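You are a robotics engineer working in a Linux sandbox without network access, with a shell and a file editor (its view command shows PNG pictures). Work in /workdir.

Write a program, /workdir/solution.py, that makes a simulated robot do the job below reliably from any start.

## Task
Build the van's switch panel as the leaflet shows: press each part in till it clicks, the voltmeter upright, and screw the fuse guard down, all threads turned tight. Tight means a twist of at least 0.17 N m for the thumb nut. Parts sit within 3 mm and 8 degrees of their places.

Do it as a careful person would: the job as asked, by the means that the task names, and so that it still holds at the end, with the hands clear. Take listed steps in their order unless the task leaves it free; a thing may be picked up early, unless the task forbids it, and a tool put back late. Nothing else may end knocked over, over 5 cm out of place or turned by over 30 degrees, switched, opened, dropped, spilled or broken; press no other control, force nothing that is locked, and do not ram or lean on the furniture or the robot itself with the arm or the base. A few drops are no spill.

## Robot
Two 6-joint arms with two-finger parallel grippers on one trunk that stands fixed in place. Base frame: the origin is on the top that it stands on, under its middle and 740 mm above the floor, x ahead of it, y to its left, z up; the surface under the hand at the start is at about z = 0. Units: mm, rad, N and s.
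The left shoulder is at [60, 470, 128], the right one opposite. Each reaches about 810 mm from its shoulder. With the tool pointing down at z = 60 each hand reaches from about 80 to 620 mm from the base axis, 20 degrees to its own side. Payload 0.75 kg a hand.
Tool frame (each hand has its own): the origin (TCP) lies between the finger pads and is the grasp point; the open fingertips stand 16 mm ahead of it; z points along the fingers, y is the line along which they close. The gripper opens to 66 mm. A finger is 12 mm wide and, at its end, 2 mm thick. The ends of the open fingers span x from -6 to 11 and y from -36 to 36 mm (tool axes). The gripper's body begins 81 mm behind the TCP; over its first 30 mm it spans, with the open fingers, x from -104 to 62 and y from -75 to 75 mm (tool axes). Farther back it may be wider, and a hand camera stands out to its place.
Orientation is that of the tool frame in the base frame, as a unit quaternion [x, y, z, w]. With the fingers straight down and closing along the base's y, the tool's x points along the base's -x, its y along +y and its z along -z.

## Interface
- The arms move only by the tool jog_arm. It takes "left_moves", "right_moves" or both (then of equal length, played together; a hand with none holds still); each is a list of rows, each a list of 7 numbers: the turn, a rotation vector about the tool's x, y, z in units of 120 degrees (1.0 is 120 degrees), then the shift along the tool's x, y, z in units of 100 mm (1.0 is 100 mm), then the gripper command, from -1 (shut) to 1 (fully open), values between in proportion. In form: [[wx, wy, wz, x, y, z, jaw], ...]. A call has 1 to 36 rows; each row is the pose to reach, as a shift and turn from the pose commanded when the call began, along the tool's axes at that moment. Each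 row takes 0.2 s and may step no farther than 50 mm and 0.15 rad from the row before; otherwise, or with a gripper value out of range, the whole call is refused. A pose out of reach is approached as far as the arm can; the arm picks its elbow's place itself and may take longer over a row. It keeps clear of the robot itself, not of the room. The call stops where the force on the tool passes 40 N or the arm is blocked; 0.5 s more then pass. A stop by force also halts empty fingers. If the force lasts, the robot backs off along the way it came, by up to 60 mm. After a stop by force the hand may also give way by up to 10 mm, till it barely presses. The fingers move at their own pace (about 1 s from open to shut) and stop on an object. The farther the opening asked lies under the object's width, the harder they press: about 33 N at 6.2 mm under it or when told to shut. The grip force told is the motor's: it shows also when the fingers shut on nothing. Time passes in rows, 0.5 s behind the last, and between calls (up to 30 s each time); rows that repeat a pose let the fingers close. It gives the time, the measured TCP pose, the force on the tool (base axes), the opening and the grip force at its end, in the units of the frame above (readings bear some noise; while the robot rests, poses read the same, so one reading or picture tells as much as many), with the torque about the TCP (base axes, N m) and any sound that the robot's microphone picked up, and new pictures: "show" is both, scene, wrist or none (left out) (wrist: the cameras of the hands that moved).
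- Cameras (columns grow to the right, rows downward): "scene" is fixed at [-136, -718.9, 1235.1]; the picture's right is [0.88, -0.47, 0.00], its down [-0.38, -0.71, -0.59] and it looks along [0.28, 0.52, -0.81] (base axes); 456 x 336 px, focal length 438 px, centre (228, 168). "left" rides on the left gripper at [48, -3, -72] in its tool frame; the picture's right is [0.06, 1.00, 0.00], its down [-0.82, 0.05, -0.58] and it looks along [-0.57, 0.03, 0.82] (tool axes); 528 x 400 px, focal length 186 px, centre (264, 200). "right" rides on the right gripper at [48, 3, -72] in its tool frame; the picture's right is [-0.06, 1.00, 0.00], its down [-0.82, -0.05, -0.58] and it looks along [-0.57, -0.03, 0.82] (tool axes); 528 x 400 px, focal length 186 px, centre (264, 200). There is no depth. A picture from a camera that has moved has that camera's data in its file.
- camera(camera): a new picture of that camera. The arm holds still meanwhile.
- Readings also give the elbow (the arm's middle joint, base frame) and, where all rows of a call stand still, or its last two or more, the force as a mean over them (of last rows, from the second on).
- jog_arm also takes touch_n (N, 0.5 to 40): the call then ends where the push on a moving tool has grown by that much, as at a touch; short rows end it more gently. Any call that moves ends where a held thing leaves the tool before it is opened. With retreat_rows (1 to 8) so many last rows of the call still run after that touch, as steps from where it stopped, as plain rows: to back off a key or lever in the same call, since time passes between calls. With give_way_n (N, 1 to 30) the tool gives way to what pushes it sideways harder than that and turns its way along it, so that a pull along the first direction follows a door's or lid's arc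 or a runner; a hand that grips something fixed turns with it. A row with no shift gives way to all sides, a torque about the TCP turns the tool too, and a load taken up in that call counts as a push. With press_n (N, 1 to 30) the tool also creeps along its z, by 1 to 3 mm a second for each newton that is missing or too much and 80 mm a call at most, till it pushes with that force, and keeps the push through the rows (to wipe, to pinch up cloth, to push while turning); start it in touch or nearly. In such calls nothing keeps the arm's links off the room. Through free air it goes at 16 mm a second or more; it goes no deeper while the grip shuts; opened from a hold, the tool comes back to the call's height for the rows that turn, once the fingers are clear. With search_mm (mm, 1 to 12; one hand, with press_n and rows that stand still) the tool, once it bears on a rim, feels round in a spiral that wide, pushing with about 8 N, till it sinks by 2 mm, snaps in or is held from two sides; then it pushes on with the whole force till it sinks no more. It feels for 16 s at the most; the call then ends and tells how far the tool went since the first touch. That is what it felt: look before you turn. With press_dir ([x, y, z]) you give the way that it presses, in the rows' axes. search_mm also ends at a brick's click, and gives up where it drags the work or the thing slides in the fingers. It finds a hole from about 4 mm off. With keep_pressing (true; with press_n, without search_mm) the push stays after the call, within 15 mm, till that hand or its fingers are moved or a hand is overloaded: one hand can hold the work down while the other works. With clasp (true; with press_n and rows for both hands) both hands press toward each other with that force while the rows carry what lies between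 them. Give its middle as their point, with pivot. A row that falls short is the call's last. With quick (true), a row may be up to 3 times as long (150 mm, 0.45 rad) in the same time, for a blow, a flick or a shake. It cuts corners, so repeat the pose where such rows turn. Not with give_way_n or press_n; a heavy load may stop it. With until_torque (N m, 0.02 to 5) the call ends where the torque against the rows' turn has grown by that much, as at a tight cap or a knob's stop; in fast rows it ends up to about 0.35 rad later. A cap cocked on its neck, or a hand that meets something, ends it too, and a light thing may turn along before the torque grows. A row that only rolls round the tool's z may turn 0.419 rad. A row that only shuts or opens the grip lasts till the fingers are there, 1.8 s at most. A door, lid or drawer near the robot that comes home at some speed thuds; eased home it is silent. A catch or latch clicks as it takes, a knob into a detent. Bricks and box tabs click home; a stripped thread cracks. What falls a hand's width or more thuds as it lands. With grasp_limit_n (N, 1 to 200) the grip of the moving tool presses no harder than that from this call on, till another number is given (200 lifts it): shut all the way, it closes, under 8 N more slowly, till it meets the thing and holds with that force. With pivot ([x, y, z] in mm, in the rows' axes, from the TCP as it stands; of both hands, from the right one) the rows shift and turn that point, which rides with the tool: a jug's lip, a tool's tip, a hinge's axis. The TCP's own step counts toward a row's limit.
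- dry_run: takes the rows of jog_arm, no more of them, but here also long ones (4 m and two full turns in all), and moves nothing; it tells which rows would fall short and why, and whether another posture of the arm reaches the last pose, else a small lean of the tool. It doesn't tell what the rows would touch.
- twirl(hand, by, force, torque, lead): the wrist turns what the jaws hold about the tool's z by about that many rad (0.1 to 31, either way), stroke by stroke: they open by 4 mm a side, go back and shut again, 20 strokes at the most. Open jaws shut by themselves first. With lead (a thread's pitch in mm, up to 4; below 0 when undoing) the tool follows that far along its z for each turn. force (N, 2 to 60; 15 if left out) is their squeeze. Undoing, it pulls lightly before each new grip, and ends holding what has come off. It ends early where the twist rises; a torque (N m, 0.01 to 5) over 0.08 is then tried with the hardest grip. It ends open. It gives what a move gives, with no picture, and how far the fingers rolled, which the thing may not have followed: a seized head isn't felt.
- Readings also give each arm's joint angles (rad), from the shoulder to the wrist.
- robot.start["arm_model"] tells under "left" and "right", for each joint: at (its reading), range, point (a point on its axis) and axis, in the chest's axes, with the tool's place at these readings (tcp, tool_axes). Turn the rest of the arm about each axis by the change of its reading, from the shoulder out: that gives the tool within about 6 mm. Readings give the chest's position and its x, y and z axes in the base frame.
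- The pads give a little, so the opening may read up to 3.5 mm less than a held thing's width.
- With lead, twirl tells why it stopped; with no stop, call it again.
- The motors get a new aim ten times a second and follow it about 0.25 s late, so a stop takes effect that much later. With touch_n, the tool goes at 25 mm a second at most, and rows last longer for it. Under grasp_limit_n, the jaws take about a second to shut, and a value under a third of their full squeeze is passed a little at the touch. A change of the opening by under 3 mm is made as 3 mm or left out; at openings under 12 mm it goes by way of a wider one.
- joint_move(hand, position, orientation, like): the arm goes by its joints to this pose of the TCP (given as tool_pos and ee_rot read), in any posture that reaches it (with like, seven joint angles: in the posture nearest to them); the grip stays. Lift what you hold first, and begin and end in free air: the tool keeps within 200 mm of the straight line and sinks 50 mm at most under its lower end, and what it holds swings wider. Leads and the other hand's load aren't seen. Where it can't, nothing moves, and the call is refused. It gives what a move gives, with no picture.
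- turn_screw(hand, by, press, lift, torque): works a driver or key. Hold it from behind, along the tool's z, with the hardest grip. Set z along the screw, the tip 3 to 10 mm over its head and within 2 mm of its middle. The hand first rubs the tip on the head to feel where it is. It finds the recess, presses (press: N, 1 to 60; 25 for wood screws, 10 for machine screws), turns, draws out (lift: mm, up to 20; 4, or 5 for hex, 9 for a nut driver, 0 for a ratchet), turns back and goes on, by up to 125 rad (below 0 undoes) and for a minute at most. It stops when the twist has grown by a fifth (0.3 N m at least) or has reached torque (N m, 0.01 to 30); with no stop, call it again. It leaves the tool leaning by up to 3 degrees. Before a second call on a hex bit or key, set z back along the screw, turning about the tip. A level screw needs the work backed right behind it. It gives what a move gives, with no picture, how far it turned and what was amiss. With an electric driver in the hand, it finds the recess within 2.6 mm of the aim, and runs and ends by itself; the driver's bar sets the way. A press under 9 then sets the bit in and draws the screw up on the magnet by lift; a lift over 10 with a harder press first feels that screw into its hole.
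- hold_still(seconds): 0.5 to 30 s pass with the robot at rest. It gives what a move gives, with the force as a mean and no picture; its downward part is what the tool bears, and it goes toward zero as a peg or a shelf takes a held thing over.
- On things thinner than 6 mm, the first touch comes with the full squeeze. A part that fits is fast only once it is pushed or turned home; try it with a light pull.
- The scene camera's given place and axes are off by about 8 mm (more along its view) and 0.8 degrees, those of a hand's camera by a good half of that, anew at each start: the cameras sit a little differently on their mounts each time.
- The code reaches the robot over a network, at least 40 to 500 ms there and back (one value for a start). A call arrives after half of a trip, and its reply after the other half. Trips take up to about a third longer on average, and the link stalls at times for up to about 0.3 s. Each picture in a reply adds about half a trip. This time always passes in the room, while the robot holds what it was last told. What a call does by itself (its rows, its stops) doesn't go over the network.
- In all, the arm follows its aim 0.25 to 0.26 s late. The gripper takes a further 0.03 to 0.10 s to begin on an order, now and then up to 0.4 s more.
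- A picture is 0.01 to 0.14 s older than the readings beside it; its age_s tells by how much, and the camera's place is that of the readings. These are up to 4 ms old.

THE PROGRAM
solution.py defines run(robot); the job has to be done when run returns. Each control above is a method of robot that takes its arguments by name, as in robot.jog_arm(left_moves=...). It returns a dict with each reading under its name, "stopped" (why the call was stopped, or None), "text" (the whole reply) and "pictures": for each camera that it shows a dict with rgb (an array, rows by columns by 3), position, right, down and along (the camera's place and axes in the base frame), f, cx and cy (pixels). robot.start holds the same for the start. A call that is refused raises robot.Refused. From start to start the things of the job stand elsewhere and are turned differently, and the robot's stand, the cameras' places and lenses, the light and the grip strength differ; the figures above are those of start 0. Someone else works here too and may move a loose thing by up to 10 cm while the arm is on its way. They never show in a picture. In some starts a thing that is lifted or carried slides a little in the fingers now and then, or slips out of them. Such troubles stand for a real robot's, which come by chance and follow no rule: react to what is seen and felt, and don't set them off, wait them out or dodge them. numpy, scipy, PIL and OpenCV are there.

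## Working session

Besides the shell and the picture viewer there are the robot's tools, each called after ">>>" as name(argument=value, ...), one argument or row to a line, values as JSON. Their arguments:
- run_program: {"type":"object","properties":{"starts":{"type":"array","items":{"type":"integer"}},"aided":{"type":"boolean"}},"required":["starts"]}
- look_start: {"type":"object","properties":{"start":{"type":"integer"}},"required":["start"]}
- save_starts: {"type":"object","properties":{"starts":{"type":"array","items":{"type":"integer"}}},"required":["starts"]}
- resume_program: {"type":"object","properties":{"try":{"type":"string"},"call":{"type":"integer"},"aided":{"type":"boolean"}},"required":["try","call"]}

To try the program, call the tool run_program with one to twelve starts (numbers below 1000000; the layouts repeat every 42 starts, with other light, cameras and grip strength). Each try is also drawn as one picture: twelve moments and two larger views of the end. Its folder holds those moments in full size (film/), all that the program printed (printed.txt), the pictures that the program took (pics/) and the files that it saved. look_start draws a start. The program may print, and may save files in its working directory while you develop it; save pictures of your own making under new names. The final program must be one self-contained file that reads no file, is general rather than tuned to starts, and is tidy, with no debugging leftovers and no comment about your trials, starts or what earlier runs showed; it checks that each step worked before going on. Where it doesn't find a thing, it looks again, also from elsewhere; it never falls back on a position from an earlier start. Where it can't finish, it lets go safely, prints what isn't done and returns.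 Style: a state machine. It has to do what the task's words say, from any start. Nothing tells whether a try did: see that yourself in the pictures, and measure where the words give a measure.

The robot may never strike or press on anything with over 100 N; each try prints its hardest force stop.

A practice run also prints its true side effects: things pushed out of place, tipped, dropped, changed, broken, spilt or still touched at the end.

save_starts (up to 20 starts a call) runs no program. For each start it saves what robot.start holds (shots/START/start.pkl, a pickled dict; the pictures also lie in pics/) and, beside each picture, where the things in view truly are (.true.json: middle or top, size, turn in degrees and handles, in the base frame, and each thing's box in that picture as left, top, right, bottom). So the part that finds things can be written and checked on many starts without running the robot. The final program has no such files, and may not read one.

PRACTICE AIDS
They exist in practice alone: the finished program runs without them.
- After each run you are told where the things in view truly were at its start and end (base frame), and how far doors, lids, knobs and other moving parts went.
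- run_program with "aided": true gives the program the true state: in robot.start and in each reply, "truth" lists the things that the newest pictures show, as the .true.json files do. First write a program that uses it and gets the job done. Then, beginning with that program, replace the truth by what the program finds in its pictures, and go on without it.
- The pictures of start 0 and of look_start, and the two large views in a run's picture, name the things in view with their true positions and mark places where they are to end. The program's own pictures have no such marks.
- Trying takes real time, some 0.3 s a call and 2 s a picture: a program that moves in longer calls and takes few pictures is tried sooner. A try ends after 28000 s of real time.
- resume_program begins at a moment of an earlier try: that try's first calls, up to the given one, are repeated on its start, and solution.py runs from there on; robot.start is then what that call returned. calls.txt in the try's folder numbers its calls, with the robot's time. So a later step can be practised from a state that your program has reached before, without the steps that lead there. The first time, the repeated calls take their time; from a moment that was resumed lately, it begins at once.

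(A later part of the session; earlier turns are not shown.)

View /workdir/view/a.png

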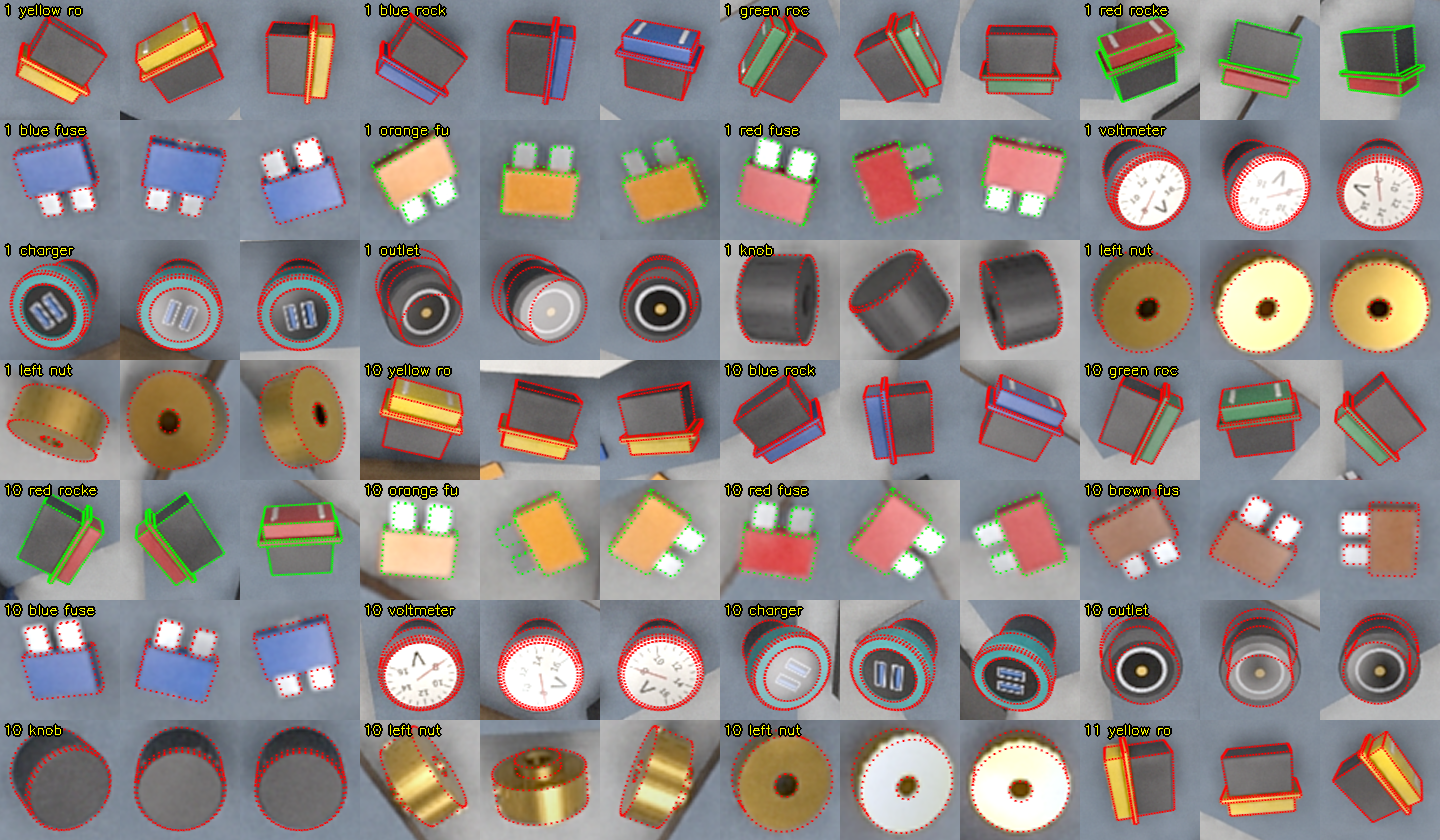

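```bash
cd /workdir && ls && wc -l src/*.py exp/*.py
```

```text
__pycache__
build.py
cal1.py
cal2.py
cal3.py
con.py
core.py
crop.py
dev.py
ds.py
exp
fing.py
geo1.py
geo2.py
kin.py
lag.py
meas.py
pics
plot.py
quads.pkl
runs
sheet.py
shots
solution.py
src
start0
stats.py
t1.py
t10.py
t2.py
t3.py
t4.py
t5.py
t6.py
t7.py
t8.py
t9.py
templ0.png
view
xlib.py
  175 src/a_base.py
  172 src/b_kit.py
   73 src/c_scene.py
  203 src/d_view.py
  276 src/e_find.py
  223 src/f_arm.py
   78 src/g_look.py
    9 exp/common.py
   23 exp/data.py
   25 exp/geo.py
 1257 total
```

```bash
cd /workdir && cat src/a_base.py src/b_kit.py src/c_scene.py
```

```text
"""Builds the van's switch panel with two arms and their hand cameras.

All places are in the bench frame: its origin lies on the bench under the middle of the
console, x points away from the robot, y to its left, z up. Each arm learns where it stands in
that frame, and how far its joints and its camera are off, by looking at the console.
Lengths are in mm, angles in rad unless a name or a call says degrees.
"""
import copy
import itertools
from dataclasses import dataclass, field

import cv2
import numpy as np
from scipy.optimize import least_squares
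from scipy.spatial.transform import Rotation


class Setback(Exception):
    """A step did not work out; the state machine decides what to do next."""


# ----------------------------------------------------------------------------------------------
# Poses, as 4 x 4 matrices
# ----------------------------------------------------------------------------------------------

def pose(axes=np.eye(3), place=(0, 0, 0)):
    result = np.eye(4)
    result[:3, :3] = axes
    result[:3, 3] = place
    return result


def shift(x, y, z):
    return pose(place=(x, y, z))


def spin(vector):
    return cv2.Rodrigues(np.array(vector, float))[0]


def spin_vector(axes):
    return Rotation.from_matrix(axes[:3, :3]).as_rotvec()


def turn(axis, angle):
    """The pose that is turned by an angle about the coordinate axis 0, 1 or 2."""
    result = np.eye(4)
    i, j = (axis + 1) % 3, (axis + 2) % 3
    result[i, i] = result[j, j] = np.cos(angle)
    result[j, i] = np.sin(angle)
    result[i, j] = -result[j, i]
    return result


def turn_deg(axis, degrees):
    return turn(axis, np.radians(degrees))


def nudge(step):
    """The pose of a rotation vector followed by a shift."""
    return pose(spin(step[:3]), step[3:6])


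def difference(start, end):
    """The step that nudges one pose into another, in the axes of the first."""
    step = inverse(start) @ end
    return np.r_[spin_vector(step), step[:3, 3]]


def inverse(frame):
    return pose(frame[:3, :3].T, -frame[:3, :3].T @ frame[:3, 3])


def carry(frame, points):
    return np.asarray(points) @ frame[:3, :3].T + frame[:3, 3]


def unit(vectors):
    vectors = np.asarray(vectors, float)
    return vectors / np.maximum(np.linalg.norm(vectors, axis=-1, keepdims=True), 1e-12)


def length(vector):
    return float(np.linalg.norm(vector))


def wrap(angle, period=2 * np.pi):
    return (angle + period / 2) % period - period / 2


def heading(vector):
    return np.arctan2(vector[1], vector[0])


def lean(vector):
    """The angle in degrees between a unit vector and straight up."""
    return np.degrees(np.arccos(np.clip(vector[2], -1, 1)))


DOWN = turn_deg(1, 180)


# ----------------------------------------------------------------------------------------------
# Arm kinematics
# ----------------------------------------------------------------------------------------------

UPPER_ARM, ELBOW_SET, FOREARM, HAND_LENGTH = 300.0, 60.0, 300.0, 199.7
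FLANGE = turn_deg(1, 90)


class Linkage:
    """One arm's six joints, as its motors read them, in the robot's base frame."""

    def __init__(self, name, start):
        model = start["arm_model"][name]
        self.shoulder = np.add(start["chest position"], model["point"][1])
        self.sense = np.sign(model["axis"][0][2])
        self.low, self.high = np.delete(model["range"], 2, axis=0).T

    def frames(self, q):
        waist = shift(*self.shoulder) @ turn(2, self.sense * q[0])
        upper = waist @ turn(1, q[1])
        elbow = upper @ shift(ELBOW_SET, 0, UPPER_ARM) @ turn(1, q[2] - np.pi / 2)
        wrist = elbow @ shift(FOREARM, 0, 0) @ turn(0, self.sense * q[3])
        hand = wrist @ turn(1, q[4])
        tool = hand @ turn(0, self.sense * q[5]) @ shift(HAND_LENGTH, 0, 0) @ FLANGE
        return waist, upper, elbow, wrist, hand, tool

    def tool(self, q):
        return self.frames(q)[-1]

    def axes(self, q):
        """A point on each joint's axis, the axis itself, and the tool's pose."""
        frames = self.frames(q)
        columns = ((2, self.sense), (1, 1), (1, 1), (0, self.sense), (1, 1), (2, self.sense))
        axes = np.array([frame[:3, i] * sign for frame, (i, sign) in zip(frames, columns)])
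        return np.array([frame[:3, 3] for frame in frames]), axes, frames[-1]

    def weight_torques(self, q):
        points, axes, tool = self.axes(q)
        weights = (((points[1] + points[2]) / 2, 8.0, 1), ((points[2] + points[3]) / 2, 9.0, 2),
                   (carry(tool, (0, 0, -110)), 9.0, 5))
        torques = np.zeros(6)
        for centre, weight, last_joint in weights:
            arms = centre - points
            about = (axes[:, 1] * arms[:, 0] - axes[:, 0] * arms[:, 1]) * weight / 1000
            torques[:last_joint + 1] += about[:last_joint + 1]
        return torques

    def solutions(self, tool):
        """The elbow-up joint angles that give a tool pose, whatever the joints' ranges."""
        wrist = carry(tool, (0, 0, -HAND_LENGTH)) - self.shoulder
        out, span, upper = np.hypot(*wrist[:2]), length(wrist), np.hypot(UPPER_ARM, ELBOW_SET)
        if not 60 < span < upper + FOREARM - 0.2:
            return []
        waist = heading(wrist)
        rise = np.arctan2(wrist[2], out) + np.arccos(
            (upper ** 2 + span ** 2 - FOREARM ** 2) / (2 * upper * span))
        shoulder = np.pi / 2 - rise - np.arctan2(ELBOW_SET, UPPER_ARM)
        pitch = -np.arctan2(wrist[2] - upper * np.sin(rise), out - upper * np.cos(rise))
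        m = (turn(2, waist) @ turn(1, pitch))[:3, :3].T @ tool[:3, :3] @ FLANGE[:3, :3].T
        return [np.array([self.sense * waist, shoulder, pitch - shoulder + np.pi / 2,
                          self.sense * np.arctan2(s * m[1, 0], -s * m[2, 0]),
                          s * np.arccos(np.clip(m[0, 0], -1, 1)),
                          self.sense * np.arctan2(s * m[0, 1], s * m[0, 2])]) for s in (1, -1)]

    def nearest(self, tool, q):
        found = [q + wrap(option - q) for option in self.solutions(tool)]
        return min(found, key=lambda option: np.abs(option - q).sum()) if found else None

    def room(self, q):
        """How far the joint nearest to its stop is from it."""
        return float(np.minimum(q - self.low, self.high - q).min())


# ----------------------------------------------------------------------------------------------
# Shapes
# ----------------------------------------------------------------------------------------------

class Solid:
    """A painted box between two corners."""

    def __init__(self, paint, size, heights, at=(0, 0)):
        half = np.multiply(size, (0.5, 0.5))
        self.paint = paint
        self.low, self.high = np.r_[np.subtract(at, half), heights[0]], np.r_[at + half, heights[1]]
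        self.middle, self.half = (self.low + self.high) / 2, (self.high - self.low) / 2

    def corners(self):
        return np.array(list(itertools.product(*zip(self.low, self.high))))

    def spans(self, eye, rays):
        first, second = (self.low - eye) / rays, (self.high - eye) / rays
        return np.minimum(first, second), np.maximum(first, second)

    def entry(self, eye, rays):
        """How far along each ray the solid begins; infinite where the ray misses it."""
        near, far = self.spans(eye, rays)
        near = np.maximum(np.maximum(near[..., 0], near[..., 1]), near[..., 2])
        far = np.minimum(np.minimum(far[..., 0], far[..., 1]), far[..., 2])
        return np.where((near < far) & (near > 0), near, np.inf)

    def edges(self, eye, spacing):
        """Points on the edges that the eye faces, and the edges' directions."""
        points, directions = [], []
        for axis, signs in itertools.product(range(3), itertools.product((-1, 1), repeat=2)):
            corner = np.insert(signs, axis, 0)
            if (corner * (eye - self.middle) > self.half).any():
                count = int(2 * self.half[axis] / spacing)
                along = np.eye(3)[axis]
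                points.append(self.middle + (corner + np.outer(spread(count), along)) * self.half)
                directions += [along] * count
        return np.vstack(points + [np.zeros((0, 3))]), np.reshape(directions, (-1, 3))


class Drum(Solid):
    """A painted cylinder along z."""

    def spans(self, eye, rays):
        near, far = super().spans(eye, rays)
        x, y = eye[..., 0] - self.middle[0], eye[..., 1] - self.middle[1]
        speed, ahead = rays[..., 0] ** 2 + rays[..., 1] ** 2, -rays[..., 0] * x - rays[..., 1] * y
        chord = np.sqrt(np.maximum(ahead ** 2 - speed * (x ** 2 + y ** 2 - self.half[0] ** 2), 0))
        near[..., 0], far[..., 0] = (ahead - chord) / speed, (ahead + chord) / speed
        return near, far

    def edges(self, eye, spacing):
        offset, radius = eye - self.middle, self.half[0]
        angles = np.pi * spread(int(2 * np.pi * radius / spacing))
        outward = np.c_[np.cos(angles), np.sin(angles), 0 * angles]
        points, directions = [], []
        for end in (-1, 1):
            faced = outward[(outward @ offset > radius) | (end * offset[2] > self.half[2])]
            points.append(self.middle + radius * faced + (0, 0, end * self.half[2]))
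            directions.append(np.cross((0, 0, 1), faced))
        if length(offset[:2]) > radius:
            heights = spread(int(2 * self.half[2] / spacing)) * self.half[2]
            for angle in heading(offset) + np.array([-1, 1]) * np.arccos(radius / length(offset[:2])):
                points.append(self.middle + [(radius * np.cos(angle), radius * np.sin(angle), 0)]
                              + np.outer(heights, (0, 0, 1)))
                directions.append(np.tile((0, 0, 1), (len(heights), 1)))
        return np.vstack(points), np.vstack(directions)


def spread(count):
    """So many evenly spaced values that lie well inside -1 to 1."""
    return (2 * np.arange(count) + 1) / max(count, 1) - 1


def first_hit(solids, eye, rays):
    """The index of the solid that each ray meets first, -1 for none, and how far along it."""
    rays = np.where(rays == 0, 1e-9, rays)
    entries = np.array([solid.entry(eye, rays) for solid in solids])
    depth = entries.min(0)
    return np.where(np.isfinite(depth), entries.argmin(0), -1), depth


# ----------------------------------------------------------------------------------------------
# The kit
# ----------------------------------------------------------------------------------------------

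MAT, FACE = 9.0, 59.4
CONSOLE = (150.0, 320.0)
COLUMNS = (108.0, 69.0, 30.0, -9.0)
ROCKER_ROW, FUSE_ROW = 33.9, -46.0
ROCKER_HOLE, ROUND_HOLE = (36.2, 20.8), 28.4
ROUND_HOLES = {"voltmeter": (33.9, -78.0), "charger": (33.9, -130.0), "outlet": (-40.0, -130.0)}
SHAFT, STUDS = (-40.0, -86.0), ((-46.0, 141.0), (-46.0, -42.0))


@dataclass(eq=False)
class Part:
    """A part of the kit. Its own z points up when it is seated, its x along its longer side."""
    name: str
    kind: str
    solids: list
    seat: np.ndarray
    place: np.ndarray = None
    done: bool = False

    @property
    def round(self):
        return isinstance(self.solids[0], Drum)

    @property
    def paints(self):
        return sorted({solid.paint for solid in self.solids})

    @property
    def half(self):
        return np.max([solid.high for solid in self.solids], axis=0)

    def bodies(self, place=None):
        return [(self.place if place is None else place, solid) for solid in self.solids]


def discs(height, *layers):
    return [Drum(paint, size, (height - 0.1, height + 0.02 * (i + 1))) for i, (paint, size) in enumerate(layers)]


def kit():
    """The parts in the leaflet's order."""
    parts = []
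    for colour, y in zip(("yellow", "blue", "green", "red"), COLUMNS):
        solids = [Solid("black", (35.0, 20.2), (-17, 5)), Solid(colour, (43.2, 24), (5, 7.3)),
                  Solid(colour, (36.6, 19.4), (7.3, 16.6))]
        parts.append(Part(colour + " rocker", "rocker", solids, shift(ROCKER_ROW, y, FACE - 5)))
    tops = {"voltmeter": [("steel", 33.4), ("white", 31)], "charger": [("teal", 33.4), ("black", 25)],
            "outlet": [("black", 33.4), ("white", 21.3), ("black", 18.2), ("brass", 4)]}
    for name, ((bezel, size), *layers) in tops.items():
        solids = [Drum("black", 27.7, (-17, 6.5)), Drum(bezel, 35.6, (6.5, 15.6)), Drum(bezel, size, (15.6, 16.7))]
        parts.append(Part(name, "module", solids + discs(16.7, *layers), shift(*ROUND_HOLES[name], FACE - 6.5)))
    solids = [Drum("black", 24, (-8, 7)), Drum("black", 22.6, (7, 8))]
    parts.append(Part("knob", "knob", solids, shift(*SHAFT, FACE + 12)))
    for colour, y in zip(("orange", "red", "brown", "blue"), COLUMNS):
        solids = [Solid(colour, (18.9, 4.7), (-2.7, 9.5))]
        solids += [Solid("steel", (5.3, 0.8), (-9.5, -2.7), (x, 0)) for x in (-4.55, 4.55)]
        parts.append(Part(colour + " fuse", "fuse", solids, shift(FUSE_ROW, y, FACE + 4) @ turn_deg(2, 90)))
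    seat = shift(*np.mean(STUDS, axis=0), FACE + 9) @ turn_deg(2, 90)
    parts.append(Part("guard", "guard", [Solid("clear", (205, 26), (-9, 9))], seat))
    for name, stud in zip(("left nut", "right nut"), STUDS):
        solids = [Drum("brass", 25, (-3.5, 6.5)), Drum("brass", 12, (-6.5, -3.5)), *discs(6.5, ("hole", 6))]
        parts.append(Part(name, "nut", solids, shift(*stud, FACE + 12)))
    return parts


def furniture(robot_foot):
    """All that stands fixed on the bench, as (pose, solid)."""
    solids = [Solid("table", (760, 1190), (-50, 0)),
              Solid("wood", (280, 860), (0, MAT - 0.1), (-10, 0)), Solid("mat", (280, 860), (MAT - 0.1, MAT), (-10, 0)),
              Solid("wood", CONSOLE, (MAT, FACE - 3)), Solid("white", CONSOLE, (FACE - 3, FACE)),
              Solid("any", (19, 191), (MAT, 17), (0.2, 310)),
              Drum("any", 12, (FACE, FACE + 3), SHAFT), Drum("any", 6, (FACE, FACE + 14), SHAFT)]
    solids += [Drum("any", 6, (FACE, 80), stud) for stud in STUDS]
    solids += [Solid("any", (11, 25), (FACE, FACE + 3), (FUSE_ROW, y)) for y in COLUMNS]
    solids += [Solid("any", (72, 160), (FACE - 1, FACE + 0.1), (17, 50)), Solid("any", (50, 90), (FACE - 1, FACE + 0.1), (26, -104)),
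               Solid("any", (50, 86), (FACE - 1, FACE + 0.1), (-48, -108))]
    solids += [Solid("black", (26, 26), (MAT, MAT + 14), (69 * i, 154 * j)) for i in (-1, 1) for j in (-1, 1)]
    bodies = [(np.eye(4), solid) for solid in solids]
    bodies.append((shift(148, 15, 0) @ turn_deg(1, 30), Solid("any", (140, 500), (0, 320), (70, 0))))
    foot = shift(*robot_foot[:2], 0)
    bodies += [(foot, Drum("any", 110, (0, 30))), (foot, Drum("any", 60, (0, 600)))]
    bodies += [(foot, Drum("black", size, (0, height), (60, 470 * side)))
               for size, height in ((200, 20), (150, 160)) for side in (-1, 1)]
    return bodies


# ----------------------------------------------------------------------------------------------
# What is in the way
# ----------------------------------------------------------------------------------------------

FULL_OPENING, FINGERTIP, PAD_MIDDLE = 66.0, 16.0, 3.0
SIDE_MARGIN = 1.5


def finger_balls():
    """Balls (x, y, z, radius) that cover the finger on the +y side, with y counted from its pad."""
    balls = []
    for back in (0, 3, 6, 10, 15, 21, 28, 36, 46, 58, 72, 86):
        taper = min(back, 55)
        for x in np.linspace(-2.4 - 0.36 * taper, 8.2 + 0.26 * taper, 4):
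            balls += [(x, y, FINGERTIP - back, 0.07 * back) for y in (0.1 * taper, 2.2 + 0.38 * back)]
    return np.array(balls)


def body_balls():
    """Balls that cover the gripper's body, its camera and the wrist, in the tool's frame."""
    blocks = (((-24, 20), (-67, 67), (-92, -89)), ((52, 54), (0, 0), (-86, -80)),
              ((-96, -30), (-15, 15), (-122, -89)))
    balls = [(*point, 16) for block in blocks
             for point in itertools.product(*(np.linspace(a, b, int((b - a) / 16) + 2) for a, b in block))]
    return np.unique(balls + [(0, 0, z, 55) for z in (-140, -170, -200)], axis=0)


FINGER_BALLS, BODY_BALLS = finger_balls(), body_balls()


def finger_pair(opening):
    finger = FINGER_BALLS + (0, opening / 2, 0, 0)
    return np.vstack([finger, finger * (1, -1, 1, 1)])


def moved(frame, balls):
    return np.c_[carry(frame, balls[:, :3]), balls[:, 3]]


class Scene:
    """Placed solids, to keep clear of and to see things against."""

    def __init__(self, bodies):
        self.bodies = bodies
        self.axes = np.array([place[:3, :3] for place, _ in bodies])
        self.middles = np.array([carry(place, solid.middle) for place, solid in bodies])
        self.round = np.array([isinstance(solid, Drum) for _, solid in bodies])
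        self.halves = np.array([solid.half for _, solid in bodies]) + SIDE_MARGIN * (abs(self.axes[:, 2]) < 0.9)

    def gaps(self, points, chosen):
        local = abs(np.matmul(points - self.middles[chosen, None], self.axes[chosen]))
        drums = self.round[chosen]
        local[drums, :, 0], local[drums, :, 1] = np.hypot(local[drums, :, 0], local[drums, :, 1]), -1e3
        beyond = local - self.halves[chosen, None]
        return np.sqrt((np.maximum(beyond, 0) ** 2).sum(2)) + np.minimum(beyond.max(2), 0)

    def slack(self, balls, enough=20.0):
        """The least gap between any ball and any solid, up to what is enough."""
        middle = balls[:, :3].mean(0, keepdims=True)
        extent = (np.linalg.norm(balls[:, :3] - middle, axis=1) + balls[:, 3]).max()
        near = np.flatnonzero(self.gaps(middle, np.arange(len(self.bodies)))[:, 0] < extent + enough)
        return float((self.gaps(balls[:, :3], near) - balls[:, 3]).min(initial=enough))

    def depths(self, eye, rays):
        """How far along each ray each solid begins."""
        return np.array([first_hit([solid], carry(inverse(place), eye), rays @ place[:3, :3])[1]
                         for place, solid in self.bodies])

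    def floor(self, x, y):
        """The height of the topmost surface at a place."""
        return 400 - float(self.depths(np.array([x, y, 400.0]), np.array([[0.0, 0.0, -1.0]])).min(initial=400))
```

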